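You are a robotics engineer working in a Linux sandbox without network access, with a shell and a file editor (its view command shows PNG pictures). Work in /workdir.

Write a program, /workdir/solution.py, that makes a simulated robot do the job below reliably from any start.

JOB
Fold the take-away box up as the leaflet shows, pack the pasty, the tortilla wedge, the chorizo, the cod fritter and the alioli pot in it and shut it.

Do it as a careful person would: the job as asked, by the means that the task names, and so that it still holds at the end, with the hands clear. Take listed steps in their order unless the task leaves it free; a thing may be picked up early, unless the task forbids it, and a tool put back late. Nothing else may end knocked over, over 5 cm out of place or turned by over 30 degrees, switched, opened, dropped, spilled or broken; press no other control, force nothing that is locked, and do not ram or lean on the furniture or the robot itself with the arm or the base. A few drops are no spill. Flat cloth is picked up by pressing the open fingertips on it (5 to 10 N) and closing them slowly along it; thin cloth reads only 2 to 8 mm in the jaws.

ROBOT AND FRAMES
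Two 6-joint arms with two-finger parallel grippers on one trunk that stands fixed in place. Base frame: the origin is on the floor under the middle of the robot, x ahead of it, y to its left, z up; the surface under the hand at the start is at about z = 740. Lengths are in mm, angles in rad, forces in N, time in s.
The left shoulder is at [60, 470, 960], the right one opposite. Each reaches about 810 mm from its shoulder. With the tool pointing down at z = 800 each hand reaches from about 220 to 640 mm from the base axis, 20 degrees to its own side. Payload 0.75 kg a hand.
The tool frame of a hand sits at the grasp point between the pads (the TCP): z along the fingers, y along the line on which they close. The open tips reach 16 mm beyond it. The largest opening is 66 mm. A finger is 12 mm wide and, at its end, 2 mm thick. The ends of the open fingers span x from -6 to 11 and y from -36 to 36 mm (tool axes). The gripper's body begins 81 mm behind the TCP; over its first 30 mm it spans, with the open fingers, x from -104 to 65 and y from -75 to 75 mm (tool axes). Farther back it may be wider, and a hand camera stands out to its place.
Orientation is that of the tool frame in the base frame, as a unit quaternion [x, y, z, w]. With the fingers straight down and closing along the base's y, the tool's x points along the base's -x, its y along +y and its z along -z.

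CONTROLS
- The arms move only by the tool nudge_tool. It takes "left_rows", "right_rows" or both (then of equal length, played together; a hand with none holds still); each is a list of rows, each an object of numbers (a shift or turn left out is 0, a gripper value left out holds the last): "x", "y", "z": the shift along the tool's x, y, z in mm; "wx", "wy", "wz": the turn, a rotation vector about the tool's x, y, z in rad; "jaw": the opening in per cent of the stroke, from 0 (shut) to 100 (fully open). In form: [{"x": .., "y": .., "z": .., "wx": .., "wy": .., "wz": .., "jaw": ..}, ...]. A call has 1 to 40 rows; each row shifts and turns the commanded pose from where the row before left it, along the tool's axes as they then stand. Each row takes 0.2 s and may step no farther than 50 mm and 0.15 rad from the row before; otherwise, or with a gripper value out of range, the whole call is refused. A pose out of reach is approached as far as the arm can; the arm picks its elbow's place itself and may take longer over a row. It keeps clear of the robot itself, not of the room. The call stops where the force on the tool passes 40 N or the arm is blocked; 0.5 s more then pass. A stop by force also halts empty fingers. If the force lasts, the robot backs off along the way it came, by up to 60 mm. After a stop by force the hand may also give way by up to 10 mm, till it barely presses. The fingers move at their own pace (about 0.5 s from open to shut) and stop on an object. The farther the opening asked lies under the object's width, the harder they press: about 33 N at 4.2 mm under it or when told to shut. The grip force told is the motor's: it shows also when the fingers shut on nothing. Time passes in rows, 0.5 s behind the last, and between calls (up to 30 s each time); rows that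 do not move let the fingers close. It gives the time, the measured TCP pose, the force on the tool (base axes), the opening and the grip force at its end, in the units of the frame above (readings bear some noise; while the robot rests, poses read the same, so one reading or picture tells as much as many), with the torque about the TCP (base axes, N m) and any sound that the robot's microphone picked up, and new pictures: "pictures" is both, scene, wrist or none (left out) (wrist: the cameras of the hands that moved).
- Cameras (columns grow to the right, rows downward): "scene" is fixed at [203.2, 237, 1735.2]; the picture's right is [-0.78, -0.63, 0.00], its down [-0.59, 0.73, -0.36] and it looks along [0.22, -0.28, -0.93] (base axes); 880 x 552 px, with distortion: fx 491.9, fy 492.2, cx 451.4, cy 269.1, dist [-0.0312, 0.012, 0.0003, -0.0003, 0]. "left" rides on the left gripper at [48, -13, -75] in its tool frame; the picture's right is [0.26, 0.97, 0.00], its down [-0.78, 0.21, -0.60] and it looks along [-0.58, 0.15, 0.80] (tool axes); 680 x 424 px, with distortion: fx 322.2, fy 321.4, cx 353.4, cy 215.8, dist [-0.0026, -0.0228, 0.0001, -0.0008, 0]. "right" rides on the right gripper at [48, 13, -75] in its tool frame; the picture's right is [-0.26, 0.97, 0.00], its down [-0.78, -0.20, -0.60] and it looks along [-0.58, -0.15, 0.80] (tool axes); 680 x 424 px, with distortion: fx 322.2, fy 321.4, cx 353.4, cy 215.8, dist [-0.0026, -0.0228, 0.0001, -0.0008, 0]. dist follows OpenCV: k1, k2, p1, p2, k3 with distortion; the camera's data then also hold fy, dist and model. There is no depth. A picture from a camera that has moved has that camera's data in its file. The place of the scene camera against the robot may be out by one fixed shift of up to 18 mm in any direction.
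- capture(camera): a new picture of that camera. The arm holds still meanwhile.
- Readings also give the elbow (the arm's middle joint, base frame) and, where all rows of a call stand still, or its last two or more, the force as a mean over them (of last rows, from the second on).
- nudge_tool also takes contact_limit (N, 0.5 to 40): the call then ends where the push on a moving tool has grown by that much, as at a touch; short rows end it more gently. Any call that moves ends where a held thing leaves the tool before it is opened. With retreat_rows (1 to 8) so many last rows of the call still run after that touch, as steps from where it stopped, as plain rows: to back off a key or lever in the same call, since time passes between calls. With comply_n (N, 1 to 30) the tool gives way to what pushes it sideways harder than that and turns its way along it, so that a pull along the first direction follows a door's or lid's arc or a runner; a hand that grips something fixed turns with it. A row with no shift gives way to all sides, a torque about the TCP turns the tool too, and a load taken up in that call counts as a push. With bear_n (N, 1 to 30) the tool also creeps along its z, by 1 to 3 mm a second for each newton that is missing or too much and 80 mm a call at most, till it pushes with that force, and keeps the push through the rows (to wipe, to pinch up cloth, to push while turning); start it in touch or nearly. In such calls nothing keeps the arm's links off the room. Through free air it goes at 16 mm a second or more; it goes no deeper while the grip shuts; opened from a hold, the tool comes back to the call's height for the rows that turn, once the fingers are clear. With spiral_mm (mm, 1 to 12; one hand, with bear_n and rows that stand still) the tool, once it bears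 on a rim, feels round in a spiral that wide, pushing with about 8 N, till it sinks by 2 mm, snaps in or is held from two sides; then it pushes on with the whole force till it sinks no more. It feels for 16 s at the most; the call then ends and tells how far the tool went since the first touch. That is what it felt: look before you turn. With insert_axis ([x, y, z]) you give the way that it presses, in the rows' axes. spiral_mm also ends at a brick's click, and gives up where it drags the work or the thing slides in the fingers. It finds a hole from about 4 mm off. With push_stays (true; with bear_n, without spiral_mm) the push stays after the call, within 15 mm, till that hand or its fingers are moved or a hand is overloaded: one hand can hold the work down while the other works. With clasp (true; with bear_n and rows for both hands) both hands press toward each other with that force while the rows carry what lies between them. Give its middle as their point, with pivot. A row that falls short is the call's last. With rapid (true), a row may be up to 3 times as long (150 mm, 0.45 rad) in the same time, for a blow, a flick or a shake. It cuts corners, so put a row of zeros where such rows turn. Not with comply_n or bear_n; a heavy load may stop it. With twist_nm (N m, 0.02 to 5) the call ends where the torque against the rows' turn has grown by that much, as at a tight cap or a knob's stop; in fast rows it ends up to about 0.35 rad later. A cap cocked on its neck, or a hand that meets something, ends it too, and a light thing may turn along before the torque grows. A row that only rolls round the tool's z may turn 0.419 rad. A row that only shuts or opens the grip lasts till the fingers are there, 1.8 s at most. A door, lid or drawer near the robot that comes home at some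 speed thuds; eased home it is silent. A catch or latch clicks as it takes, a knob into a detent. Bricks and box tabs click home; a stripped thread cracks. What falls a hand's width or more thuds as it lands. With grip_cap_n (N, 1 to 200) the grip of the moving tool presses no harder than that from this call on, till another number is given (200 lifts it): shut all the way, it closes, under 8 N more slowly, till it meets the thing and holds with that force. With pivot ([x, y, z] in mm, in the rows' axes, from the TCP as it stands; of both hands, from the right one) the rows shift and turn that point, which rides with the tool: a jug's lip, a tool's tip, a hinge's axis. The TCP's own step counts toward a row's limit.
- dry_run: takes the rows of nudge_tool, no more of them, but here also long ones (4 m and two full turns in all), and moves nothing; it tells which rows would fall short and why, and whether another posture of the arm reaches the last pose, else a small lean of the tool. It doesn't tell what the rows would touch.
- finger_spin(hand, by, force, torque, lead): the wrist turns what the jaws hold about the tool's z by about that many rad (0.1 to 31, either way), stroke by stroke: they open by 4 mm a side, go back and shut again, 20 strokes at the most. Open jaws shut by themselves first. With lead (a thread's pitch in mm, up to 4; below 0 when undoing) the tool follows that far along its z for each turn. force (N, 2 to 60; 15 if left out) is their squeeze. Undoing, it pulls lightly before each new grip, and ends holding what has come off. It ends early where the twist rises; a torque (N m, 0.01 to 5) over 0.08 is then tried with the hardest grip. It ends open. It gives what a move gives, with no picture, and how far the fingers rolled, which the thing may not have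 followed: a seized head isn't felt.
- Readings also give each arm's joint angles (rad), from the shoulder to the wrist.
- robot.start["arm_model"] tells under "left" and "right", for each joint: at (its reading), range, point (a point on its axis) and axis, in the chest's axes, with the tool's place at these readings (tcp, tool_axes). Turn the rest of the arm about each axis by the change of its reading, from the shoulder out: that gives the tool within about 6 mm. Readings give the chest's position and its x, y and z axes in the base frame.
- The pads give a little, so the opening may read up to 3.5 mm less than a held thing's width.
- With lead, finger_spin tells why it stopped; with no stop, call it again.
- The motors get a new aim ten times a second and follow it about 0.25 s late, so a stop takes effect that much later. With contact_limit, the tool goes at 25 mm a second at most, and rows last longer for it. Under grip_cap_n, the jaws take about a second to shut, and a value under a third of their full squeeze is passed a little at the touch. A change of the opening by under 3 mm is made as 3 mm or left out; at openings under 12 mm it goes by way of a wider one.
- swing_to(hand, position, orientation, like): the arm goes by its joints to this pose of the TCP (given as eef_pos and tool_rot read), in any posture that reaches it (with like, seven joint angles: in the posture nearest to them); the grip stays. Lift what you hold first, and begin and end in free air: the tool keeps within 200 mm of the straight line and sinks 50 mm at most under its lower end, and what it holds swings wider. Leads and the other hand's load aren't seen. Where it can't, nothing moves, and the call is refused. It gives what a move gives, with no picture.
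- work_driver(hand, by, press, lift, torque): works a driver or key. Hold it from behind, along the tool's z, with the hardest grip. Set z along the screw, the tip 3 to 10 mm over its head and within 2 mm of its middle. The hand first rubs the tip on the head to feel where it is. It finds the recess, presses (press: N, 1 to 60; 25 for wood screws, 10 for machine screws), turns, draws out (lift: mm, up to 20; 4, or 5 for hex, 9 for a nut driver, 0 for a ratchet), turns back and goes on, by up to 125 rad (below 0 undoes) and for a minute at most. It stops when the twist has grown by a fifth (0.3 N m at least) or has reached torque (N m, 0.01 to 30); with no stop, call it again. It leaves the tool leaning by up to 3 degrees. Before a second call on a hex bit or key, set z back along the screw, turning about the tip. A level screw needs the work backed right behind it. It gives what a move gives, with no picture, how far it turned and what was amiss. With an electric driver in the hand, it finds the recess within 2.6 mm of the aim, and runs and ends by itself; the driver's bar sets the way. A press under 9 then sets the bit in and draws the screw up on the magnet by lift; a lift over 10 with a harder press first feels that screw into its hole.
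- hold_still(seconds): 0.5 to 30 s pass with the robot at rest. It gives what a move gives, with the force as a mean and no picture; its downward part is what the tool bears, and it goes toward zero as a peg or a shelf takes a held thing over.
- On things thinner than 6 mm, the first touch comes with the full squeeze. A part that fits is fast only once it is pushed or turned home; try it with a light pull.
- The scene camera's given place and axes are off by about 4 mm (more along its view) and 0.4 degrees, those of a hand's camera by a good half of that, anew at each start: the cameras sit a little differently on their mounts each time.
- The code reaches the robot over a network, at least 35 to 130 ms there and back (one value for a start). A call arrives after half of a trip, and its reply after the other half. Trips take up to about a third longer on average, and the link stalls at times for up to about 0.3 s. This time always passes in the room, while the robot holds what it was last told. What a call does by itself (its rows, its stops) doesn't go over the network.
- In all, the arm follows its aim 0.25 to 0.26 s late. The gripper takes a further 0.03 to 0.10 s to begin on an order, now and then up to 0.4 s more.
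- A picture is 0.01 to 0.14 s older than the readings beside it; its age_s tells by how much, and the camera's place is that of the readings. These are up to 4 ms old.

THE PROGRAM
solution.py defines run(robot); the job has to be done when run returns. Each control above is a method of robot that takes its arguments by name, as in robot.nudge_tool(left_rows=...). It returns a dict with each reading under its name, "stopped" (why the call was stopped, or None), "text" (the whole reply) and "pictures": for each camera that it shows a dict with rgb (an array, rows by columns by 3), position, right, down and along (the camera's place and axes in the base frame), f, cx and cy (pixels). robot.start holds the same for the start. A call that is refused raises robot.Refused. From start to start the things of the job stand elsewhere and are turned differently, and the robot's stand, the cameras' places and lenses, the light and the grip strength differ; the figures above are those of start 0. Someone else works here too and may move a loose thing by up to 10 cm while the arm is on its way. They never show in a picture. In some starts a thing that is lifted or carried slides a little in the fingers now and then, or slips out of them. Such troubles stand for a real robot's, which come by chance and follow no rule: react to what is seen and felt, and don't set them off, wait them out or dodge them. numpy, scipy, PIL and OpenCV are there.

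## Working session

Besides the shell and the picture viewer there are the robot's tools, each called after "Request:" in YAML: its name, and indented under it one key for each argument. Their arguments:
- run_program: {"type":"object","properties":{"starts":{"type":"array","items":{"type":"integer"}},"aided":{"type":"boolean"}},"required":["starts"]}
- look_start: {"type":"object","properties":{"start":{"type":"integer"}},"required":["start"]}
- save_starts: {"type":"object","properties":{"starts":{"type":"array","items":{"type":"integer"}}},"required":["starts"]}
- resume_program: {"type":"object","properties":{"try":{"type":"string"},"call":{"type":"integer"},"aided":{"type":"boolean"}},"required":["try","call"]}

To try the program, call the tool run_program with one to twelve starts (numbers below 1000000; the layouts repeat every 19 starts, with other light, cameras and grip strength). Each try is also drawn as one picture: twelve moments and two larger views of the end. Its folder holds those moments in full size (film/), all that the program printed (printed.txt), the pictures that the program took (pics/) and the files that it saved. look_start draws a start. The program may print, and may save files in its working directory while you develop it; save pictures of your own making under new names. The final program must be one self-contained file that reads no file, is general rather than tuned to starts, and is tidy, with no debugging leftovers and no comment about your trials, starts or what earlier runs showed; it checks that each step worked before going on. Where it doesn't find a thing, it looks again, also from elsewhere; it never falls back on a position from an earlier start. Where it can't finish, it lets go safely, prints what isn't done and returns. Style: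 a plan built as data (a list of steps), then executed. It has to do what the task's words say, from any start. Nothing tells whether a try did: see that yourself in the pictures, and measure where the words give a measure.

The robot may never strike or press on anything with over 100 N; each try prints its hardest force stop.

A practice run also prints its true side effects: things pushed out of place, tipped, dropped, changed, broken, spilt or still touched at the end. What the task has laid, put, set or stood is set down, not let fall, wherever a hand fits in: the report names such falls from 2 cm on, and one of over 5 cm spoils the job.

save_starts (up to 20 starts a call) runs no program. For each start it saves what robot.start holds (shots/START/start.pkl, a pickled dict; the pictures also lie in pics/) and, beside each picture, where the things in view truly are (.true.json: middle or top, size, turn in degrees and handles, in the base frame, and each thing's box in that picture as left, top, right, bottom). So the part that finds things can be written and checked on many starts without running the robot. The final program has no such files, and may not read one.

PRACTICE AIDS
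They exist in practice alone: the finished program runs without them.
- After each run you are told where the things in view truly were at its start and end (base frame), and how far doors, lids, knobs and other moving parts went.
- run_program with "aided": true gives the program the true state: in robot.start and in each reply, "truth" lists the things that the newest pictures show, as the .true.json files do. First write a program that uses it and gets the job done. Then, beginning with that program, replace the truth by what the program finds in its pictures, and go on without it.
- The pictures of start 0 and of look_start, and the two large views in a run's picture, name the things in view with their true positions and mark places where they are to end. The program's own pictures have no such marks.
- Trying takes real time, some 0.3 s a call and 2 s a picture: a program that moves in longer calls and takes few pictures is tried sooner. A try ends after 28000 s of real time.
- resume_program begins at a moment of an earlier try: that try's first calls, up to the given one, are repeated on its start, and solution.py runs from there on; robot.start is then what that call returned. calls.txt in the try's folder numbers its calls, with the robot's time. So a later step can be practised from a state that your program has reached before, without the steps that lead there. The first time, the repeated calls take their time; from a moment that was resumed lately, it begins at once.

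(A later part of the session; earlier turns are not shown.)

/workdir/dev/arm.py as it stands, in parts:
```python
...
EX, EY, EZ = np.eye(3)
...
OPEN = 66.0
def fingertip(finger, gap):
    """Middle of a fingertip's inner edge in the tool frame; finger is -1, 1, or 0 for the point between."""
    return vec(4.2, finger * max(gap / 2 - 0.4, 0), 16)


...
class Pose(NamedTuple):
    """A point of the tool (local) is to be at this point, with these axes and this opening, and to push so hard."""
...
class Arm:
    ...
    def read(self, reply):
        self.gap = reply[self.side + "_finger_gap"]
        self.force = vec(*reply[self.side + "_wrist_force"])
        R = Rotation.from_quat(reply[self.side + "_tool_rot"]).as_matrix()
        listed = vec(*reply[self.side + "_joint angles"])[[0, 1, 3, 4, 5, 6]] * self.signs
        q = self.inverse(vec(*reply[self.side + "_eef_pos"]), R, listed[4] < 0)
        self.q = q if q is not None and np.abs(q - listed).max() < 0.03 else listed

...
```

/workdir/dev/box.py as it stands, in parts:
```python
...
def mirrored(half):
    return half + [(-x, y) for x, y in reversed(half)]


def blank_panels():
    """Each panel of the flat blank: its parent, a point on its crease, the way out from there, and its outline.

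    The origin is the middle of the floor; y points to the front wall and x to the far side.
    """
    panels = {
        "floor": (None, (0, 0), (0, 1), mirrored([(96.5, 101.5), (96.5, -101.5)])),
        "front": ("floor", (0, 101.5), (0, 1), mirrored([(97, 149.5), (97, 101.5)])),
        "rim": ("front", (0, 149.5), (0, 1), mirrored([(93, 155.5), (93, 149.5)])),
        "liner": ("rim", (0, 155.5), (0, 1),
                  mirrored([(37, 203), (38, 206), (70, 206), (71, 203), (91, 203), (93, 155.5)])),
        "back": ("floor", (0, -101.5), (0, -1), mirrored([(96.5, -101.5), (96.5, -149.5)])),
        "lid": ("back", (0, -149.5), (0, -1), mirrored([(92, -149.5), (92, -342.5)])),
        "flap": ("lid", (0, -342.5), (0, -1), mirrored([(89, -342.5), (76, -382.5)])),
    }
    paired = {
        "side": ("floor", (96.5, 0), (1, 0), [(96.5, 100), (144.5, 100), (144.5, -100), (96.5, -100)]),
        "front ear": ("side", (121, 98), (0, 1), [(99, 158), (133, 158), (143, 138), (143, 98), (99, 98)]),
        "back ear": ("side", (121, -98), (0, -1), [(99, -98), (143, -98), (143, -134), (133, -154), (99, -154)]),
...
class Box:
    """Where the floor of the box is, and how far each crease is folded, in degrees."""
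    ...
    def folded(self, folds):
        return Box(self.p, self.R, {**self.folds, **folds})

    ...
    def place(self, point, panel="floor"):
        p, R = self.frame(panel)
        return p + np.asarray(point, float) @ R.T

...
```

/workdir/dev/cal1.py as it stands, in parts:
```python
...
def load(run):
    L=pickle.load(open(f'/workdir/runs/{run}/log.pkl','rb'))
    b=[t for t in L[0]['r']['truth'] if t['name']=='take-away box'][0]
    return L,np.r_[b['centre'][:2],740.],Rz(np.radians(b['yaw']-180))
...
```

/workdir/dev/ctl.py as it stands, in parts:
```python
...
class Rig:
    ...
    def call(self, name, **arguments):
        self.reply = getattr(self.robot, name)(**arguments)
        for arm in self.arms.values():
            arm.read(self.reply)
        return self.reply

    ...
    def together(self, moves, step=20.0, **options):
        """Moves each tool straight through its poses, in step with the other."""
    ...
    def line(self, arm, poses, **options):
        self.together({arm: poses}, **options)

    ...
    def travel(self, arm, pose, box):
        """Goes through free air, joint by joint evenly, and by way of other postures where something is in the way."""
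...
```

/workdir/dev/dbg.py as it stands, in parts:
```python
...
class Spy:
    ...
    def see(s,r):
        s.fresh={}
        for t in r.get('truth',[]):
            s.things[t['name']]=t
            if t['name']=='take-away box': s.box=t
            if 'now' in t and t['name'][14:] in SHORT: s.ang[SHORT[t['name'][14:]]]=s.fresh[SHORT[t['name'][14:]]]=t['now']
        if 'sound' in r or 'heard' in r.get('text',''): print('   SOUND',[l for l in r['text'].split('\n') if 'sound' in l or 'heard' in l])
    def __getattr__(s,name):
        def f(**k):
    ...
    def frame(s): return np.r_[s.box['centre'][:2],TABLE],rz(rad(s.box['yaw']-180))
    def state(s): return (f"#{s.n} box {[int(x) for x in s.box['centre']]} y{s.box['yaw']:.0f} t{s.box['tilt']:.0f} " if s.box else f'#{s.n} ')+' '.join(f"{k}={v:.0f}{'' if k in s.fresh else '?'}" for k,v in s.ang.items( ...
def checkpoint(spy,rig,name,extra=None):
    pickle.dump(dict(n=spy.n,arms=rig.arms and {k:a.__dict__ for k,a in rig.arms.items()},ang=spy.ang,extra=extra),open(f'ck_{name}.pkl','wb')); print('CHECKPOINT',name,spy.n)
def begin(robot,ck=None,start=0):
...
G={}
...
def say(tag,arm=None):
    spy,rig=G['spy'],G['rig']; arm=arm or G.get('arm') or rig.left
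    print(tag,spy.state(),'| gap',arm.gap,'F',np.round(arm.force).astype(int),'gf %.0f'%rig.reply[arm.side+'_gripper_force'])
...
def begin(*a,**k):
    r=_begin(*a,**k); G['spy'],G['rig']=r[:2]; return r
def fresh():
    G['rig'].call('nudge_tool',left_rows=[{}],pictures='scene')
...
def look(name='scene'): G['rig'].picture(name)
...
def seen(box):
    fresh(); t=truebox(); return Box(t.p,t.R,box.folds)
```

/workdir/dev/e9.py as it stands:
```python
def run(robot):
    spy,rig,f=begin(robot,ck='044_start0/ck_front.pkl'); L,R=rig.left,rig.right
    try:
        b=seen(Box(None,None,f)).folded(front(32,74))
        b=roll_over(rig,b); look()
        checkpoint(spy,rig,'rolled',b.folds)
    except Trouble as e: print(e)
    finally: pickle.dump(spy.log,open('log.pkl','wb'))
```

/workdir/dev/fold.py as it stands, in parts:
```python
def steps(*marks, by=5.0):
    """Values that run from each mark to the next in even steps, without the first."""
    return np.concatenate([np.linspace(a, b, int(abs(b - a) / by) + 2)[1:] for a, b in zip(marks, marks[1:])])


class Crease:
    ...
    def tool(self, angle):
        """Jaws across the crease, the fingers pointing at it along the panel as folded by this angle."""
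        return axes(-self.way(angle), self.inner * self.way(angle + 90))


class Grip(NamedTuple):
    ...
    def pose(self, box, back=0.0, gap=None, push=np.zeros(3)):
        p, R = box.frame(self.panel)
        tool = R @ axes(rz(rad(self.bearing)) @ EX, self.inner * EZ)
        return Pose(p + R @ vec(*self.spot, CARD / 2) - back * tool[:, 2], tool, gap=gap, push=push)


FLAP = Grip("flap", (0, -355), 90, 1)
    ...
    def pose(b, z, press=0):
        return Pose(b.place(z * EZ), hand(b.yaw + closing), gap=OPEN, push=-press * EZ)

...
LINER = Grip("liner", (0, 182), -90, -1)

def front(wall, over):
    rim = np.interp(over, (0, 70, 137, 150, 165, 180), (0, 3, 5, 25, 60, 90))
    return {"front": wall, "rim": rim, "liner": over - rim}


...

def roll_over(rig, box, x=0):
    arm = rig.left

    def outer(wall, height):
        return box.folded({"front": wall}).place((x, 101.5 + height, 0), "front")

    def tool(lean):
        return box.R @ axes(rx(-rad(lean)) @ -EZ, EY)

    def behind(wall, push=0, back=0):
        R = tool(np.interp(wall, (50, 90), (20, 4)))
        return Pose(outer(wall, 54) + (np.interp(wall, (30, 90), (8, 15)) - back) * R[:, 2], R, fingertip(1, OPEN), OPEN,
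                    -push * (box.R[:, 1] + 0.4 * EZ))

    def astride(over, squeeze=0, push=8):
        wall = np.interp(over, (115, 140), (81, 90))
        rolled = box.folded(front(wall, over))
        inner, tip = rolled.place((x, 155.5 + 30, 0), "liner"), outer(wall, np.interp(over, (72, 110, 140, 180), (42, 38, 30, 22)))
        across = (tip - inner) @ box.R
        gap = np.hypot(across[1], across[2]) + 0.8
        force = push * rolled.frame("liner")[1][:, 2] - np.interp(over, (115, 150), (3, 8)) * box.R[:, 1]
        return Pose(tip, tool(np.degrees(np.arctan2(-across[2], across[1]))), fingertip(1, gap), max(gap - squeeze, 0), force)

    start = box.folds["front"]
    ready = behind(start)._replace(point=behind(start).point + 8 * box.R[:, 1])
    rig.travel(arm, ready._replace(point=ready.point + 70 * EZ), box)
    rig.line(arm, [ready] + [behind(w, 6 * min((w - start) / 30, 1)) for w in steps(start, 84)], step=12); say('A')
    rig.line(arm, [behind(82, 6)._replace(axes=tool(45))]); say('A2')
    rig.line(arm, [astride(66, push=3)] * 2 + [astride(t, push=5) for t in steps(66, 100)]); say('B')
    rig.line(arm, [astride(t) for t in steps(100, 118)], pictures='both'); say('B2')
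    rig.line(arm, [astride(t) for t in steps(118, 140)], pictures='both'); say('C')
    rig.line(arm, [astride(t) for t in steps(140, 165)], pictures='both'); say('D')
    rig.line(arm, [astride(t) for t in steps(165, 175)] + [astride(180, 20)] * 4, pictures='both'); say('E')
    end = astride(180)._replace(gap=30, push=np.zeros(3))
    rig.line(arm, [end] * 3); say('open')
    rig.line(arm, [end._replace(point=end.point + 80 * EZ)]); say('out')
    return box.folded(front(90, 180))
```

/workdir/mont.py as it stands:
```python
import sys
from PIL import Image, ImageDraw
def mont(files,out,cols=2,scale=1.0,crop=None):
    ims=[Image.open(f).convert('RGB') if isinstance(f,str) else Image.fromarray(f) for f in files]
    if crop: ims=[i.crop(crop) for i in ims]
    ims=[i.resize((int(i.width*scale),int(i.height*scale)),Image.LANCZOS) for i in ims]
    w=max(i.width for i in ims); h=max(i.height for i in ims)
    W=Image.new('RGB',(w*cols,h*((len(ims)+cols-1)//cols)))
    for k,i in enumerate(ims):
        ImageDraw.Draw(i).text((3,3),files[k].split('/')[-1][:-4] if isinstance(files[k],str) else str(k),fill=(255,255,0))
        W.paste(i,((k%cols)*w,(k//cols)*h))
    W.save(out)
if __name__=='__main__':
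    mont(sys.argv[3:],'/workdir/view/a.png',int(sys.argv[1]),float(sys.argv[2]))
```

Request:
resume_program:
  try: "044_start0"
  call: 88
  aided: true

```text
start 0: the program ran to its end; ended at 271 s after 12 calls; force stops 0; side effects: tapas box flap is still touched; picture: runs/048_start0/film.png
truly, at the start (base frame, mm): take-away box middle [458.0, 229.0, 741.0], turned 180.0 degrees; pasty middle [328.0, -305.0, 754.0], turned -86.0 degrees; take-away box inside top [458.0, 227.0, 743.0], turned 180.0 degrees; tortilla wedge middle [390.0, -305.0, 757.0], turned -90.0 degrees; chorizo middle [452.0, -305.0, 756.0], turned -96.0 degrees; cod fritter middle [510.0, -305.0, 758.0], turned -82.0 degrees; alioli pot middle [572.0, -305.0, 759.0], turned -90.0 degrees; black order tray middle [450.0, -305.0, 746.0], turned -90.0 degrees; take-away box right back ear middle [338.0, 104.0, 741.0], turned to 0.0 degrees (shut 90.0, open 0.0); take-away box right lid wing middle [347.0, -20.0, 741.0], turned to 0.0 degrees (shut 90.0, open 0.0); take-away box lid flap middle [458.0, -133.0, 741.0], turned to 0.0 degrees (shut 90.0, open 0.0); take-away box back wall middle [458.0, 103.0, 741.0], turned to -0.0 degrees (shut 90.0, open 0.0); take-away box lid middle [458.0, -17.0, 741.0], turned to 0.0 degrees (shut 90.0, open 0.0); take-away box right side middle [338.0, 229.0, 741.0], turned to 0.0 degrees (shut 90.0, open 0.0); take-away box left lid wing middle [569.0, -21.0, 741.0], turned to 0.0 degrees (shut 90.0, open 0.0); take-away box left back ear middle [578.0, 104.0, 741.0], turned to 0.0 degrees (shut 90.0, open 0.0)
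truly, at the end (base frame, mm): take-away box middle [394.0, 306.0, 742.0], turned -179.0 degrees; pasty middle [328.0, -305.0, 754.0], turned -86.0 degrees; take-away box inside top [394.0, 305.0, 743.0], turned -179.0 degrees; tortilla wedge middle [390.0, -305.0, 757.0], turned -90.0 degrees; chorizo middle [452.0, -305.0, 756.0], turned -96.0 degrees; cod fritter middle [510.0, -305.0, 758.0], turned -82.0 degrees; alioli pot middle [572.0, -305.0, 759.0], turned -90.0 degrees; take-away box lid flap middle [401.0, -32.0, 838.0], turned to 7.9 degrees (shut 90.0, open 0.0); take-away box inner wall middle [392.0, 418.0, 797.0], turned to 73.7 degrees (shut 90.0, open 0.0); take-away box wall top middle [391.0, 438.0, 783.0], turned to 26.7 degrees (shut 90.0, open 0.0); take-away box front wall middle [391.0, 423.0, 761.0], turned to 51.7 degrees (shut 90.0, open 0.0); take-away box left front ear middle [464.0, 409.0, 771.0], turned to 84.1 degrees (shut 90.0, open 0.0); take-away box right front ear middle [320.0, 405.0, 771.0], turned to 86.0 degrees (shut 90.0, open 0.0); take-away box lid middle [398.0, 70.0, 785.0], turned to 26.2 degrees (shut 90.0, open 0.0); take-away box left side middle [495.0, 308.0, 765.0], turned to 79.3 degrees (shut 90.0, open 0.0); take-away box left lid wing middle [509.0, 70.0, 786.0], turned to 0.0 degrees (shut 90.0, open 0.0)
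truly, parts that move: take-away box right back ear turns from 90 (shut) to 0 (open) degrees: 0 at the start, 0 to 0 on the way, 0 at the end; take-away box right lid wing turns from 90 (shut) to 0 (open) degrees: 0 at the start, 0 to 0 on the way, 0 at the end; take-away box lid flap turns from 90 (shut) to 0 (open) degrees: 0 at the start, 0 to 7.9 on the way, 7.9 at the end; take-away box back wall turns from 90 (shut) to 0 (open) degrees: -0 at the start, -0 to -0 on the way, -0 at the end; take-away box lid turns from 90 (shut) to 0 (open) degrees: 0 at the start, 0 to 26.5 on the way, 26.2 at the end; take-away box right side turns from 90 (shut) to 0 (open) degrees: 0 at the start, 0 to 87.6 on the way, 79.5 at the end; take-away box left lid wing turns from 90 (shut) to 0 (open) degrees: 0 at the start, 0 to 0 on the way, 0 at the end; take-away box left back ear turns from 90 (shut) to 0 (open) degrees: 0 at the start, 0 to 0 on the way, 0 at the end
A #91 box [398, 303, 742] y-179 t0 flap=8 lid=26 sideN=79 sideF=78 front=82 earFf=87 earNf=88 inner=72 | gap 66.1 F [-8  5  2] gf 0
A2 #92 box [397, 303, 742] y-179 t0 flap=8 lid=26 sideN=79 sideF=78 front=79 earFf=87 earNf=87 inner=72 | gap 66.1 F [-6  3  3] gf 0
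B #93 box [398, 303, 741] y-179 t0 flap=8 lid=26 sideN=79 sideF=80 front=84 top=4 earFf=91 earNf=90 inner=95 | gap 34.4 F [5 2 3] gf 4
B2 #94 box [398, 304, 742] y-179 t0 flap=8 lid=26 sideN=84 sideF=83 front=84 top=5 earFf=89 earNf=89 inner=108 | gap 33.9 F [-4  1  3] gf 7
C #95 box [398, 304, 741] y-179 t0 flap=8 lid=26 sideN=85 sideF=85 front=90 top=16 earFf=90 inner=123 | gap 24.4 F [-7  3 16] gf 7
D #96 box [398, 304, 741] y-179 t0 flap=8 lid=26 sideN=87 sideF=87 front=90 top=38 earFf=90 inner=124 | gap 18.2 F [-6  2 15] gf 8
E #97 box [398, 304, 741] y-179 t0 flap=8 lid=26 sideN=88 sideF=88 front=91 top=58 earFf=90 inner=122 | gap 16.5 F [-8  5 15] gf 32
open #98 box [397, 305, 741] y-179 t0 flap=8 lid=26 sideN=87 sideF=87 front=90 top=44 earFf=90 inner=120 | gap 28.6 F [-4  2  7] gf 2
out #99 box [394, 306, 742] y-179 t0 flap=8 lid=26 sideN=80 sideF=79 front=52 top=27 earFf=84 inner=74 | gap 31.1 F [-1  0 -6] gf 0
CHECKPOINT rolled 100
```

```bash
cd /workdir; python3 - <<'E'
import pickle,numpy as np
L=pickle.load(open('runs/048_start0/log.pkl','rb'))
for i in (6,7,8,9):
    print(i,L[i][2].get('sound'),[k for k in L[i][2] if k not in ('truth',) and 'left' not in k and 'right' not in k])
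    for t in L[i][2]['truth']:
        if any(w in t['name'] for w in ('front','inner','top')) or t['name']=='take-away box': print('  ',t['name'][14:],t.get('centre'),t.get('size'),t.get('now'))
print(L[8][2]['truth'][0]); print([t for t in L[8][2]['truth'] if 'inner' in t['name']])
from mont import mont
from PIL import Image
import glob
fs=[]
for f in sorted(glob.glob('runs/048_start0/pics/*_left.png'))[-2:]:
    fs.append(np.array(Image.open(f).convert('RGB')))
    fs.append(np.array(Image.open(f.replace('left','scene')).convert('RGB').crop((170,320,440,488)).resize((680,424),Image.LANCZOS)))
mont(fs,'view/a.png',2,1.0)
E
```

```text
6 None ['stopped', 'text', 't', 'chest position', 'chest axes']
    [398.0, 304.0, 741.0] [193.0, 203.0, 3.0] None
   wall top [396.0, 404.0, 793.0] None 16.4
   inner wall [396.0, 388.0, 778.0] None 122.8
   front wall [396.0, 405.0, 766.0] None 90.2
   left front ear [465.0, 403.0, 768.0] None 90.0
7 None ['stopped', 'text', 't', 'chest position', 'chest axes']
    [398.0, 304.0, 741.0] [193.0, 203.0, 3.0] None
   inner wall [396.0, 394.0, 772.0] None 124.0
   wall top [396.0, 403.0, 792.0] None 37.9
   front wall [396.0, 405.0, 766.0] None 90.5
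   left front ear [465.0, 403.0, 767.0] None 89.9
8 None ['stopped', 'text', 't', 'chest position', 'chest axes']
    [398.0, 304.0, 741.0] [193.0, 203.0, 3.0] None
   inner wall [396.0, 399.0, 769.0] None 121.6
   wall top [396.0, 402.0, 791.0] None 57.7
   front wall [396.0, 405.0, 766.0] None 90.6
   left front ear [464.0, 403.0, 767.0] None 90.0
9 None ['stopped', 'text', 't', 'chest position', 'chest axes']
    [397.0, 305.0, 741.0] [193.0, 203.0, 3.0] None
   inner wall [396.0, 395.0, 771.0] None 119.5
   front wall [395.0, 406.0, 766.0] None 90.5
   wall top [395.0, 403.0, 792.0] None 44.5
   left front ear [464.0, 404.0, 767.0] None 90.2
{'name': 'take-away box', 'centre': [398.0, 304.0, 741.0], 'size': [193.0, 203.0, 3.0], 'yaw': -179.0, 'tilt': 0, 'foot_top_z': [740.0, 743.0]}
[{'name': 'take-away box inner wall', 'centre': [396.0, 399.0, 769.0], 'handles': [[396.0, 399.0, 754.0]], 'moves': 'turns', 'axis': [1.0, 0.02, 0.0], 'pivot': [396.0, 399.0, 793.0], 'now': 121.6, 'shut_open': [90.0, 0.0]}]
```

View /workdir/view/a.png

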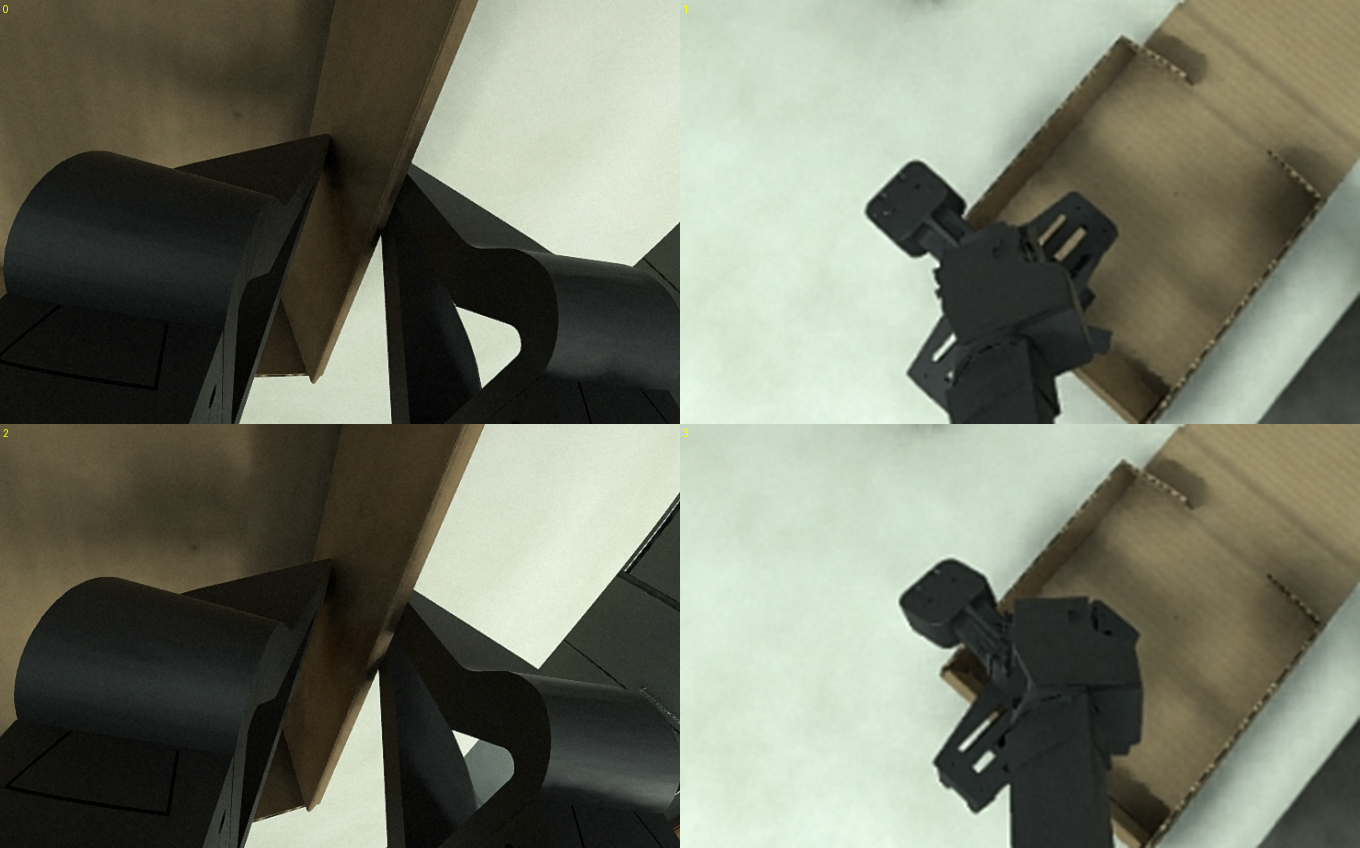

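```bash
cd /workdir; python3 - <<'E'
import pickle,numpy as np,json,glob
L=pickle.load(open('runs/048_start0/log.pkl','rb'))
for i in (6,7,8,9):
    print(i,[(t['name'][14:],t['pivot'],t['now']) for t in L[i][2]['truth'] if 'pivot' in t and any(w in t['name'] for w in ('front','inner','top'))])
# pivots in the box frame from flat starts
from collections import defaultdict
D=defaultdict(list)
for f in glob.glob('shots/*/pics/*.true.json'):
    T=json.load(open(f)); T=T if isinstance(T,list) else T.get('things',T)
    b=[t for t in T if t['name']=='take-away box']
    if not b: continue
    b=b[0]; a=np.radians(b['yaw']-180); R=np.array([[np.cos(a),-np.sin(a),0],[np.sin(a),np.cos(a),0],[0,0,1]])
    for t in T:
        if 'pivot' in t: D[t['name'][14:]].append((np.array(t['pivot'])-[*b['centre'][:2],740])@R)
for k,v in D.items(): print(k,len(v),np.mean(v,0).round(1))
E
cat rect.py | head -30
```

```text
6 [('wall top', [396.0, 405.0, 790.0], 16.4), ('inner wall', [396.0, 403.0, 796.0], 122.8), ('front wall', [396.0, 405.0, 741.0], 90.2), ('left front ear', [495.0, 404.0, 766.0], 90.0)]
7 [('inner wall', [396.0, 401.0, 795.0], 124.0), ('wall top', [396.0, 405.0, 790.0], 37.9), ('front wall', [396.0, 405.0, 741.0], 90.5), ('left front ear', [494.0, 404.0, 766.0], 89.9)]
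8 [('inner wall', [396.0, 399.0, 793.0], 121.6), ('wall top', [396.0, 405.0, 789.0], 57.7), ('front wall', [396.0, 405.0, 741.0], 90.6), ('left front ear', [494.0, 404.0, 766.0], 90.0)]
9 [('inner wall', [395.0, 401.0, 794.0], 119.5), ('front wall', [395.0, 406.0, 741.0], 90.5), ('wall top', [395.0, 406.0, 790.0], 44.5), ('left front ear', [493.0, 404.0, 766.0], 90.2)]
right back ear 57 [-121.5  -98.2    1. ]
right lid wing 57 [ -92.2 -246.3    1. ]
back wall 57 [  -0.2 -101.7    1. ]
lid 57 [  -0.3 -149.6    1. ]
right side 57 [-96.6   0.    1. ]
lid flap 57 [-3.000e-01 -3.426e+02  1.000e+00]
left lid wing 48 [  91.8 -246.5    1. ]
left back ear 45 [121.2 -98.4   1. ]
right front ear 6 [-120.8   98.7    1. ]
import numpy as np, cv2, pickle, json
def proj(p,P):
    P=np.asarray(P,float); d=P-np.asarray(p['position'])
    x=d@np.asarray(p['right']); y=d@np.asarray(p['down']); z=d@np.asarray(p['along'])
    x=x/z;y=y/z;k1,k2,p1,p2,k3=p.get('dist',[0]*5); r2=x*x+y*y
    k=1+k1*r2+k2*r2*r2+k3*r2**3
    xd=x*k+2*p1*x*y+p2*(r2+2*x*x); yd=y*k+p1*(r2+2*y*y)+2*p2*x*y
    return np.stack([p['f']*xd+p['cx'],p.get('fy',p['f'])*yd+p['cy']],-1)
def plane_view(p,o,ex,ey,w,h,s):
    u,v=np.meshgrid(np.arange(int(w*s))/s,np.arange(int(h*s))/s)
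    P=np.asarray(o)+u[...,None]*np.asarray(ex)+v[...,None]*np.asarray(ey)
    uv=proj(p,P).astype(np.float32)
    return cv2.remap(p['rgb'],uv[...,0],uv[...,1],cv2.INTER_CUBIC)
```

```bash
cd /workdir/dev; python3 - <<'E'
s=open('box.py').read()
s=s.replace('''mirrored([(93, 155.5), (93, 149.5)])),
        "liner": ("rim", (0, 155.5), (0, 1),''','''mirrored([(93, 156.3), (93, 149.5)])),
        "liner": ("rim", (0, 156.3), (0, 1),''').replace('(91, 203), (93, 155.5)])','(91, 203), (93, 156.3)])')
open('box.py','w').write(s)
s=open('fold.py').read()
i=s.index('    def astride'); j=s.index('    start = box.folds["front"]')
s=s[:i]+'''    def astride(over, squeeze=0, push=8, down=0):
        wall = np.interp(over, (115, 140), (81, 90))
        rolled = box.folded(front(wall, over))
        inner, R = rolled.place((x, 156.3 + 30, 0), "liner"), tool(np.interp(over, (66, 100, 140, 165), (48, 30, 8, 0)))
        normal = rolled.frame("front")[1][:, 2]
        gap = (outer(wall, 0) - inner) @ normal / (R[:, 1] @ normal) + 0.8
        force = push * rolled.frame("liner")[1][:, 2] - np.interp(over, (115, 150), (3, 8)) * box.R[:, 1] - down * EZ
        return Pose(inner, R, fingertip(-1, gap), max(gap - squeeze, 0), force)

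'''+s[j:]
s=s.replace('''pictures='both'); say('E')
''','''pictures='both'); say('E')
    rig.line(arm, [astride(180, 20, down=15)] * 2, pictures='both'); say('F')
''')
s=s.replace("    rig.line(arm, [astride(t) for t in steps(100, 118)], pictures='both'); say('B2')\n    rig.line(arm, [astride(t) for t in steps(118, 140)], pictures='both'); say('C')","    rig.line(arm, [astride(t) for t in steps(100, 118)]); say('B2')\n    rig.line(arm, [astride(t) for t in steps(118, 140)]); say('C')")
s=s.replace("steps(140, 165)], pictures='both')","steps(140, 165)])")
open('fold.py','w').write(s)
s=open('dbg.py').read()
s=s.replace("""        if 'sound' in r or 'heard' in r.get('text',''): print('   SOUND',[l for l in r['text'].split('\\n') if 'sound' in l or 'heard' in l])""","""        if any(w in r.get('text','') for w in ('sound','heard','click','thud')): print('   SOUND',[l for l in r['text'].split('\\n') if any(w in l for w in ('sound','heard','click','thud'))],[k for k in r if 'sound' in k or 'heard' in k])""")
open('dbg.py','w').write(s)
E
../build.sh arm.py ctl.py box.py fold.py dbg.py e9.py
```

```text
(no output)
```

Request:
resume_program:
  try: "044_start0"
  call: 88
  aided: true

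```text
start 0: the program ran to its end; ended at 272 s after 13 calls; force stops 0; side effects: tapas box flap is still touched; picture: runs/049_start0/film.png
truly, at the start (base frame, mm): take-away box middle [458.0, 229.0, 741.0], turned 180.0 degrees; pasty middle [328.0, -305.0, 754.0], turned -86.0 degrees; take-away box inside top [458.0, 227.0, 743.0], turned 180.0 degrees; tortilla wedge middle [390.0, -305.0, 757.0], turned -90.0 degrees; chorizo middle [452.0, -305.0, 756.0], turned -96.0 degrees; cod fritter middle [510.0, -305.0, 758.0], turned -82.0 degrees; alioli pot middle [572.0, -305.0, 759.0], turned -90.0 degrees; black order tray middle [450.0, -305.0, 746.0], turned -90.0 degrees; take-away box right back ear middle [338.0, 104.0, 741.0], turned to 0.0 degrees (shut 90.0, open 0.0); take-away box right lid wing middle [347.0, -20.0, 741.0], turned to 0.0 degrees (shut 90.0, open 0.0); take-away box lid flap middle [458.0, -133.0, 741.0], turned to 0.0 degrees (shut 90.0, open 0.0); take-away box back wall middle [458.0, 103.0, 741.0], turned to -0.0 degrees (shut 90.0, open 0.0); take-away box lid middle [458.0, -17.0, 741.0], turned to 0.0 degrees (shut 90.0, open 0.0); take-away box right side middle [338.0, 229.0, 741.0], turned to 0.0 degrees (shut 90.0, open 0.0); take-away box left lid wing middle [569.0, -21.0, 741.0], turned to 0.0 degrees (shut 90.0, open 0.0); take-away box left back ear middle [578.0, 104.0, 741.0], turned to 0.0 degrees (shut 90.0, open 0.0)
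truly, at the end (base frame, mm): take-away box middle [396.0, 307.0, 742.0], turned -179.0 degrees; pasty middle [328.0, -305.0, 754.0], turned -86.0 degrees; take-away box inside top [396.0, 305.0, 743.0], turned -179.0 degrees; tortilla wedge middle [390.0, -305.0, 757.0], turned -90.0 degrees; chorizo middle [452.0, -305.0, 756.0], turned -96.0 degrees; cod fritter middle [510.0, -305.0, 758.0], turned -82.0 degrees; alioli pot middle [572.0, -305.0, 759.0], turned -90.0 degrees; take-away box lid flap middle [400.0, -32.0, 838.0], turned to 7.7 degrees (shut 90.0, open 0.0); take-away box inner wall middle [395.0, 418.0, 796.0], turned to 73.8 degrees (shut 90.0, open 0.0); take-away box wall top middle [395.0, 439.0, 783.0], turned to 28.4 degrees (shut 90.0, open 0.0); take-away box front wall middle [395.0, 423.0, 760.0], turned to 51.7 degrees (shut 90.0, open 0.0); take-away box left front ear middle [467.0, 409.0, 771.0], turned to 84.1 degrees (shut 90.0, open 0.0); take-away box right front ear middle [323.0, 406.0, 770.0], turned to 86.2 degrees (shut 90.0, open 0.0); take-away box lid middle [399.0, 70.0, 784.0], turned to 26.4 degrees (shut 90.0, open 0.0); take-away box left side middle [497.0, 308.0, 765.0], turned to 79.3 degrees (shut 90.0, open 0.0); take-away box left lid wing middle [510.0, 69.0, 786.0], turned to 0.0 degrees (shut 90.0, open 0.0)
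truly, parts that move: take-away box right back ear turns from 90 (shut) to 0 (open) degrees: 0 at the start, 0 to 0 on the way, 0 at the end; take-away box right lid wing turns from 90 (shut) to 0 (open) degrees: 0 at the start, 0 to 0 on the way, 0 at the end; take-away box lid flap turns from 90 (shut) to 0 (open) degrees: 0 at the start, 0 to 8 on the way, 7.7 at the end; take-away box back wall turns from 90 (shut) to 0 (open) degrees: -0 at the start, -0 to -0 on the way, -0 at the end; take-away box lid turns from 90 (shut) to 0 (open) degrees: 0 at the start, 0 to 26.5 on the way, 26.4 at the end; take-away box right side turns from 90 (shut) to 0 (open) degrees: 0 at the start, 0 to 87.7 on the way, 87.5 at the end; take-away box left lid wing turns from 90 (shut) to 0 (open) degrees: 0 at the start, 0 to 0 on the way, 0 at the end; take-away box left back ear turns from 90 (shut) to 0 (open) degrees: 0 at the start, 0 to 0 on the way, 0 at the end
A #91 box [398, 303, 742] y-179 t0 flap=8 lid=26 sideN=79 sideF=78 front=82 earFf=87 earNf=88 inner=72 | gap 66.1 F [-6  4  3] gf 0
A2 #92 box [398, 303, 742] y-179 t0 flap=8 lid=26 sideN=79 sideF=78 front=78 earFf=87 earNf=87 inner=72 | gap 66.1 F [-6  2  4] gf 1
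B #93 box [398, 303, 741] y-179 t0 flap=8 lid=26 sideN=79 sideF=79 front=85 top=4 earFf=92 earNf=90 inner=94 | gap 35.6 F [5 1 3] gf 2
B2 #94 box [398, 303, 741] y-179 t0 flap=8 lid=26 sideN=81 sideF=82 front=90 top=3 earFf=99 earNf=97 inner=98 | gap 33.0 F [-1 -1 13] gf 8
C #95 box [398, 303, 741] y-179 t0 flap=8 lid=26 sideN=85 sideF=85 front=90 top=18 earFf=90 earNf=90 inner=122 | gap 21.3 F [-12   5  22] gf 23
D #96 box [398, 304, 741] y-179 t0 flap=8 lid=26 sideN=87 sideF=87 front=90 top=34 earFf=90 earNf=90 inner=124 | gap 18.2 F [-6  3 13] gf 8
E #97 box [399, 304, 742] y-179 t0 flap=8 lid=26 sideN=88 sideF=88 front=91 top=56 earFf=90 inner=123 | gap 8.4 F [ 1  0 12] gf 26
F #98 box [399, 304, 742] y-179 t0 flap=8 lid=26 sideN=88 sideF=88 front=90 top=59 earFf=90 inner=120 | gap 8.1 F [-2  0 25] gf 24
open #99 box [397, 307, 742] y-180 t0 flap=8 lid=26 sideN=88 sideF=88 front=89 top=44 earFf=90 inner=112 | gap 30.2 F [ 0 -1 -5] gf 1
out #100 box [396, 307, 742] y-179 t0 flap=8 lid=26 sideF=79 front=52 top=28 earFf=84 inner=74 | gap 30.2 F [-1  0 -7] gf 0
CHECKPOINT rolled 101
```

```bash
cd /workdir/dev; python3 - <<'E'
s=open('fold.py').read()
i=s.index('def front(wall, over):'); j=s.index('def roll_over')
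s=s[:i]+'''def front(wall, rim, liner):
    return {"front": wall, "rim": rim, "liner": liner}


def raise_front(rig, box, roll=25):
    left, right = rig.left, rig.right

    def at(wall, rim, liner, along=0, down=0, tilt=0, **options):
        shape = rolled(box, -96.5, tilt).folded(front(wall, rim, liner))
        return LINER.pose(shape, push=-along * shape.frame("front")[1][:, 1] - down * EZ, **options)

    def sweep(a, b, count):
        return [at(*values) for values in np.linspace(a, b, count + 1)[1:]]

    rig.line(right, [FLAP.pose(rolled(box, -96.5, a)) for a in steps(0, roll)]); fresh(); say('rolled', right)
    first = 5, 14, 16, 0, 0, roll - 2
    rig.travel(left, at(*first, back=75, gap=OPEN), rolled(box, -96.5, roll))
    rig.line(left, [at(*first)], step=15); say('around')
    rig.line(left, [at(*first, gap=0)] * 4, grip_cap_n=200, pictures='both'); say('shut')
    laid = 22, 30, 16, 10, 0, 0
    rig.together({left: sweep(first, laid, 8),
                  right: [FLAP.pose(rolled(box, -96.5, a)) for a in np.linspace(roll - 2, 0, 9)[1:]]}, step=30); say('laid')
    rig.line(left, sweep(laid, (40, 80, 16, 12, 0, 0), 14), step=30); say('rim')
    rig.call('hold_still', seconds=3)
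    rig.line(left, sweep((40, 80, 16, 12, 0), (3, 74, 66, 0, 6), 14), step=30); say('hem')
    rig.call('hold_still', seconds=3)
    rig.line(left, sweep((3, 74, 66, 0, 6), (66, 44, 40, 4, 0), 14), step=30); say('wall')
    rig.call('hold_still', seconds=2)
    rig.line(left, sweep((66, 44, 40, 4, 0), (36, 44, 40, 0, 0), 6) + [at(34, 44, 38, gap=30)] * 2 + [at(34, 44, 38, back=60)], step=30); say('free')
    return box.folded(front(34, 43, 38))


'''+s[j:]
s=s.replace('''rolled = box.folded(front(wall, over))''','''rim = np.interp(over, (80, 130, 180), (43, 68, 90))
        rolled = box.folded(front(wall, rim, over - rim))''')
s=s.replace('return box.folded(front(90, 180))','return box.folded(front(90, 90, 90))')
open('fold.py','w').write(s)
open('e9.py','w').write('''def run(robot):
    spy,rig,f=begin(robot,ck='044_start0/ck_ears.pkl'); L,R=rig.left,rig.right
    try:
        b=seen(Box(None,None,f))
        b=raise_front(rig,b); b=seen(b); say('front')
        checkpoint(spy,rig,'front',b.folds)
        b=roll_over(rig,b); look()
        checkpoint(spy,rig,'rolled',b.folds)
    except Trouble as e: print(e)
    finally: pickle.dump(spy.log,open('log.pkl','wb'))
''')
s=open('dbg.py').read()
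s=s.replace("if abs(v)>1.9 and k in s.fresh)","if abs(v)>1.9 and k in s.fresh and k not in G.get('hide',()))")
open('dbg.py','w').write(s)
E
sed -i "s/    try:/    G['hide']=('flap','lid','earNb','earFb')\n    try:/" e9.py; ../build.sh arm.py ctl.py box.py fold.py dbg.py e9.py
```

```text
(no output)
```

Request:
resume_program:
  try: "044_start0"
  call: 74
  aided: true

```text
start 0: the program ran to its end; ended at 269 s after 22 calls; force stops 1, the hardest at 52 N; side effects: tapas box inner is still touched; tapas box flap is still touched; picture: runs/050_start0/film.png
truly, at the start (base frame, mm): take-away box middle [458.0, 229.0, 741.0], turned 180.0 degrees; pasty middle [328.0, -305.0, 754.0], turned -86.0 degrees; take-away box inside top [458.0, 227.0, 743.0], turned 180.0 degrees; tortilla wedge middle [390.0, -305.0, 757.0], turned -90.0 degrees; chorizo middle [452.0, -305.0, 756.0], turned -96.0 degrees; cod fritter middle [510.0, -305.0, 758.0], turned -82.0 degrees; alioli pot middle [572.0, -305.0, 759.0], turned -90.0 degrees; black order tray middle [450.0, -305.0, 746.0], turned -90.0 degrees; take-away box right back ear middle [338.0, 104.0, 741.0], turned to 0.0 degrees (shut 90.0, open 0.0); take-away box right lid wing middle [347.0, -20.0, 741.0], turned to 0.0 degrees (shut 90.0, open 0.0); take-away box lid flap middle [458.0, -133.0, 741.0], turned to 0.0 degrees (shut 90.0, open 0.0); take-away box back wall middle [458.0, 103.0, 741.0], turned to -0.0 degrees (shut 90.0, open 0.0); take-away box lid middle [458.0, -17.0, 741.0], turned to 0.0 degrees (shut 90.0, open 0.0); take-away box right side middle [338.0, 229.0, 741.0], turned to 0.0 degrees (shut 90.0, open 0.0); take-away box left lid wing middle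 [569.0, -21.0, 741.0], turned to 0.0 degrees (shut 90.0, open 0.0); take-away box left back ear middle [578.0, 104.0, 741.0], turned to 0.0 degrees (shut 90.0, open 0.0)
truly, at the end (base frame, mm): take-away box middle [407.0, 295.0, 741.0], turned -179.0 degrees; pasty middle [328.0, -305.0, 754.0], turned -86.0 degrees; take-away box inside top [407.0, 293.0, 743.0], turned -179.0 degrees; tortilla wedge middle [390.0, -305.0, 757.0], turned -90.0 degrees; chorizo middle [452.0, -305.0, 756.0], turned -96.0 degrees; cod fritter middle [510.0, -305.0, 758.0], turned -82.0 degrees; alioli pot middle [572.0, -305.0, 759.0], turned -90.0 degrees; take-away box lid flap middle [414.0, -44.0, 838.0], turned to 7.9 degrees (shut 90.0, open 0.0); take-away box inner wall middle [405.0, 403.0, 786.0], turned to 7.5 degrees (shut 90.0, open 0.0); take-away box wall top middle [405.0, 428.0, 776.0], turned to 108.5 degrees (shut 90.0, open 0.0); take-away box front wall middle [405.0, 414.0, 758.0], turned to 44.0 degrees (shut 90.0, open 0.0); take-away box left front ear middle [476.0, 387.0, 768.0], turned to 105.3 degrees (shut 90.0, open 0.0); take-away box right front ear middle [334.0, 384.0, 768.0], turned to 105.9 degrees (shut 90.0, open 0.0); take-away box lid middle [412.0, 59.0, 784.0], turned to 26.4 degrees (shut 90.0, open 0.0); take-away box left side middle [506.0, 297.0, 766.0], turned to 83.9 degrees (shut 90.0, open 0.0); take-away box right side middle [308.0, 293.0, 766.0], turned to 83.7 degrees (shut 90.0, open 0.0)
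truly, parts that move: take-away box right back ear turns from 90 (shut) to 0 (open) degrees: 0 at the start, -8.6 to 151.3 on the way, 86.4 at the end; take-away box right lid wing turns from 90 (shut) to 0 (open) degrees: 0 at the start, 0 to 0 on the way, 0 at the end; take-away box lid flap turns from 90 (shut) to 0 (open) degrees: 0 at the start, 0 to 8.6 on the way, 7.9 at the end; take-away box back wall turns from 90 (shut) to 0 (open) degrees: -0 at the start, -0.3 to 1.8 on the way, 0.2 at the end; take-away box lid turns from 90 (shut) to 0 (open) degrees: 0 at the start, 0 to 56.8 on the way, 26.4 at the end; take-away box right side turns from 90 (shut) to 0 (open) degrees: 0 at the start, 0 to 140 on the way, 83.7 at the end; take-away box left lid wing turns from 90 (shut) to 0 (open) degrees: 0 at the start, 0 to 0 on the way, 0 at the end; take-away box left back ear turns from 90 (shut) to 0 (open) degrees: 0 at the start, -0.9 to 144.2 on the way, 82.5 at the end
rolled #77 box [389, 304, 781] y179 t24 sideN=79 sideF=79 | gap 2.0 F [ 5  6 -5] gf 33
around #80 box [389, 303, 781] y179 t24 earFf=84 earNf=86 | gap 65.8 F [2 2 4] gf 0
shut #81 box [388, 304, 780] y179 t23 front=4 top=13 earFf=84 earNf=86 inner=15 | gap 2.2 F [1 0 3] gf 33
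laid #82 box [400, 300, 742] y-179 t0 front=22 top=27 earFf=84 earNf=86 inner=18 | gap 2.0 F [-7  2  4] gf 33
rim #83 box [400, 299, 741] y-179 t0 sideN=79 sideF=79 front=36 top=86 earFf=84 earNf=86 inner=14 | gap 1.7 F [-4 10  5] gf 33
hem #85 box [398, 304, 742] y-179 t0 sideN=79 sideF=79 front=3 top=126 earFf=84 earNf=86 inner=14 | gap 1.7 F [-5  0  7] gf 33
wall #87 box [400, 301, 745] y-179 t2 sideN=78 sideF=78 front=48 top=93 earFf=84 earNf=86 inner=7 | gap 1.7 F [-5 10  4] gf 33
free #89 box [400, 302, 742] y-179 t0 front=24 top=72 earFf=84 earNf=86 inner=6 | gap 29.7 F [ 0  1 -4] gf 0
front #90 box [400, 302, 742] y-179 t0 front=24 top=72 earFf=84 earNf=86 inner=6 | gap 29.7 F [-1  0 -5] gf 0
CHECKPOINT front 90
A #92 box [404, 297, 741] y-179 t0 sideN=78 sideF=78 front=52 top=78 earFf=84 earNf=86 inner=6 | gap 66.1 F [-9 15 12] gf 1
A2 #93 box [405, 295, 741] y-179 t0 sideF=78 front=51 top=80 earFf=84 earNf=86 inner=6 | gap 65.8 F [-7 11 13] gf 0
B #94 box [405, 295, 741] y-179 t0 sideF=78 front=48 top=97 earFf=89 earNf=89 inner=6 | gap 40.3 F [ 0 12 14] gf 2
B2 #95 box [405, 295, 741] y-179 t0 sideF=86 front=44 top=110 earFf=109 earNf=110 inner=7 | gap 37.8 F [-6 13 22] gf 7
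stopped in row 4 (left hand): the force on the tool passed its limit at 52 N (the readings are from after the stop); the commanded pose is now the measured one
```

```bash
cd /workdir/dev; python3 - <<'E'
s=open('fold.py').read()
i=s.index("    rig.line(left, sweep(laid,"); j=s.index('def roll_over')
s=s[:i]+'''    rig.line(left, sweep(laid, (38, 74, 16, 12, 0, 0), 12), step=30); say('rim')
    rig.line(left, sweep((38, 74, 16, 12, 0), (30, 66, 14, -9, 3), 4) + sweep((30, 66, 14, -9, 3), (8, 70, 70, -9, 5), 12), step=30); say('hem')
    rig.call('hold_still', seconds=3)
    rig.line(left, sweep((8, 70, 70, -9, 5), (25, 60, 60, 6, 3), 5) + sweep((25, 60, 60, 6, 3), (66, 44, 40, 10, 0), 10), step=30); say('wall')
    rig.call('hold_still', seconds=2)
    rig.line(left, sweep((66, 44, 40, 10, 0), (36, 44, 40, 0, 0), 6) + [at(34, 44, 38, gap=30)] * 2 + [at(34, 44, 38, back=60)], step=30); say('free')
    return box.folded(front(34, 43, 38))


'''+s[j:]
s=s.replace("outer(wall, 54) + (np.interp(wall, (30, 90), (8, 15)) - back)","outer(wall, 49) + (np.interp(wall, (30, 90), (9, 13)) - back)")
s=s.replace("-push * (box.R[:, 1] + 0.4 * EZ)","-push * (box.R[:, 1] + 0.25 * EZ)")
open('fold.py','w').write(s)
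E
../build.sh arm.py ctl.py box.py fold.py dbg.py e9.py
```

```text
(no output)
```

Request:
resume_program:
  try: "044_start0"
  call: 74
  aided: true

```text
start 0: the program ran to its end; ended at 272 s after 24 calls; force stops 0; side effects: tapas box front is still touched; tapas box inner is still touched; tapas box flap is still touched; picture: runs/051_start0/film.png
truly, at the start (base frame, mm): take-away box middle [458.0, 229.0, 741.0], turned 180.0 degrees; pasty middle [328.0, -305.0, 754.0], turned -86.0 degrees; take-away box inside top [458.0, 227.0, 743.0], turned 180.0 degrees; tortilla wedge middle [390.0, -305.0, 757.0], turned -90.0 degrees; chorizo middle [452.0, -305.0, 756.0], turned -96.0 degrees; cod fritter middle [510.0, -305.0, 758.0], turned -82.0 degrees; alioli pot middle [572.0, -305.0, 759.0], turned -90.0 degrees; black order tray middle [450.0, -305.0, 746.0], turned -90.0 degrees; take-away box right back ear middle [338.0, 104.0, 741.0], turned to 0.0 degrees (shut 90.0, open 0.0); take-away box right lid wing middle [347.0, -20.0, 741.0], turned to 0.0 degrees (shut 90.0, open 0.0); take-away box lid flap middle [458.0, -133.0, 741.0], turned to 0.0 degrees (shut 90.0, open 0.0); take-away box back wall middle [458.0, 103.0, 741.0], turned to -0.0 degrees (shut 90.0, open 0.0); take-away box lid middle [458.0, -17.0, 741.0], turned to 0.0 degrees (shut 90.0, open 0.0); take-away box right side middle [338.0, 229.0, 741.0], turned to 0.0 degrees (shut 90.0, open 0.0); take-away box left lid wing middle [569.0, -21.0, 741.0], turned to 0.0 degrees (shut 90.0, open 0.0); take-away box left back ear middle [578.0, 104.0, 741.0], turned to 0.0 degrees (shut 90.0, open 0.0)
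truly, at the end (base frame, mm): take-away box middle [402.0, 300.0, 741.0], turned -179.0 degrees; pasty middle [328.0, -305.0, 754.0], turned -86.0 degrees; take-away box inside top [402.0, 299.0, 743.0], turned -179.0 degrees; tortilla wedge middle [390.0, -305.0, 757.0], turned -90.0 degrees; chorizo middle [452.0, -305.0, 756.0], turned -96.0 degrees; cod fritter middle [510.0, -305.0, 758.0], turned -82.0 degrees; alioli pot middle [572.0, -305.0, 759.0], turned -90.0 degrees; take-away box front wall middle [400.0, 405.0, 766.0], turned to 82.8 degrees (shut 90.0, open 0.0); take-away box lid flap middle [407.0, -39.0, 838.0], turned to 7.9 degrees (shut 90.0, open 0.0); take-away box wall top middle [400.0, 407.0, 793.0], turned to 20.2 degrees (shut 90.0, open 0.0); take-away box inner wall middle [400.0, 401.0, 819.0], turned to -0.1 degrees (shut 90.0, open 0.0); take-away box right front ear middle [328.0, 398.0, 771.0], turned to 87.9 degrees (shut 90.0, open 0.0); take-away box left front ear middle [472.0, 401.0, 771.0], turned to 87.8 degrees (shut 90.0, open 0.0); take-away box lid middle [406.0, 64.0, 784.0], turned to 26.3 degrees (shut 90.0, open 0.0); take-away box right side middle [301.0, 298.0, 765.0], turned to 79.4 degrees (shut 90.0, open 0.0); take-away box left side middle [503.0, 302.0, 765.0], turned to 78.9 degrees (shut 90.0, open 0.0)
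truly, parts that move: take-away box right back ear turns from 90 (shut) to 0 (open) degrees: 0 at the start, 0 to 86.4 on the way, 86.4 at the end; take-away box right lid wing turns from 90 (shut) to 0 (open) degrees: 0 at the start, 0 to 0 on the way, 0 at the end; take-away box lid flap turns from 90 (shut) to 0 (open) degrees: 0 at the start, 0 to 10 on the way, 7.9 at the end; take-away box back wall turns from 90 (shut) to 0 (open) degrees: -0 at the start, -0 to 0.2 on the way, 0.2 at the end; take-away box lid turns from 90 (shut) to 0 (open) degrees: 0 at the start, 0 to 26.6 on the way, 26.3 at the end; take-away box right side turns from 90 (shut) to 0 (open) degrees: 0 at the start, 0 to 86.8 on the way, 79.4 at the end; take-away box left lid wing turns from 90 (shut) to 0 (open) degrees: 0 at the start, 0 to 0 on the way, 0 at the end; take-away box left back ear turns from 90 (shut) to 0 (open) degrees: 0 at the start, 0 to 82.5 on the way, 82.5 at the end
rolled #77 box [389, 304, 781] y179 t24 sideN=79 sideF=79 | gap 2.0 F [ 5  6 -5] gf 33
around #80 box [389, 303, 781] y179 t24 earFf=84 earNf=86 | gap 65.8 F [2 2 4] gf 0
shut #81 box [389, 303, 779] y179 t23 front=4 top=13 earFf=84 earNf=86 inner=15 | gap 2.2 F [-2  0  5] gf 33
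laid #82 box [400, 300, 742] y-179 t0 front=22 top=27 earFf=84 earNf=86 inner=17 | gap 2.0 F [-6  3  4] gf 33
rim #83 box [399, 300, 741] y-179 t0 sideN=79 sideF=79 front=34 top=79 earFf=84 earNf=86 inner=15 | gap 1.7 F [-5  9  5] gf 33
hem #84 box [397, 311, 745] y-180 t2 sideN=79 sideF=79 front=8 top=125 earFf=88 earNf=88 inner=16 | gap 2.0 F [-6  1  6] gf 33
wall #86 box [399, 301, 742] y-179 t0 sideN=78 sideF=78 front=55 top=89 earFf=85 earNf=86 inner=6 | gap 1.7 F [-5  9  4] gf 33
free #88 box [399, 303, 742] y-179 t0 front=28 top=71 earFf=84 earNf=86 inner=5 | gap 29.7 F [-1  1 -6] gf 0
front #89 box [399, 303, 742] y-179 t0 front=28 top=71 earFf=84 earNf=86 inner=5 | gap 29.7 F [ 0  0 -6] gf 0
CHECKPOINT front 89
A #91 box [400, 302, 744] y-179 t1 sideN=78 sideF=78 front=76 top=68 earFf=89 earNf=89 inner=5 | gap 66.1 F [-7  6  2] gf 0
A2 #92 box [400, 302, 743] y-179 t1 sideN=78 sideF=78 front=73 top=66 earFf=85 earNf=86 inner=5 | gap 66.1 F [-6  2  4] gf 1
B #93 box [400, 299, 742] y-178 t0 sideN=84 sideF=84 front=56 top=100 earFf=115 earNf=115 inner=12 | gap 50.4 F [6 2 0] gf 31
B2 #94 box [400, 299, 741] y-179 t0 sideN=86 sideF=86 front=61 top=96 earFf=138 earNf=138 inner=17 | gap 50.7 F [2 1 3] gf 32
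C #95 box [401, 299, 741] y-179 t0 sideN=87 sideF=87 front=62 top=93 earFf=142 earNf=142 inner=19 | gap 49.8 F [-15   5  26] gf 29
D #96 box [402, 299, 742] y-179 t0 sideN=84 sideF=84 front=53 top=97 earFf=113 earNf=113 inner=18 | gap 46.5 F [-9  7 12] gf 28
E #97 box [402, 299, 741] y-179 t0 sideN=84 sideF=84 front=48 top=98 earFf=107 earNf=108 inner=18 | gap 45.4 F [1 4 8] gf 30
stopped in row 4 (left hand): the held thing left the tool; the commanded pose is now the measured one
```

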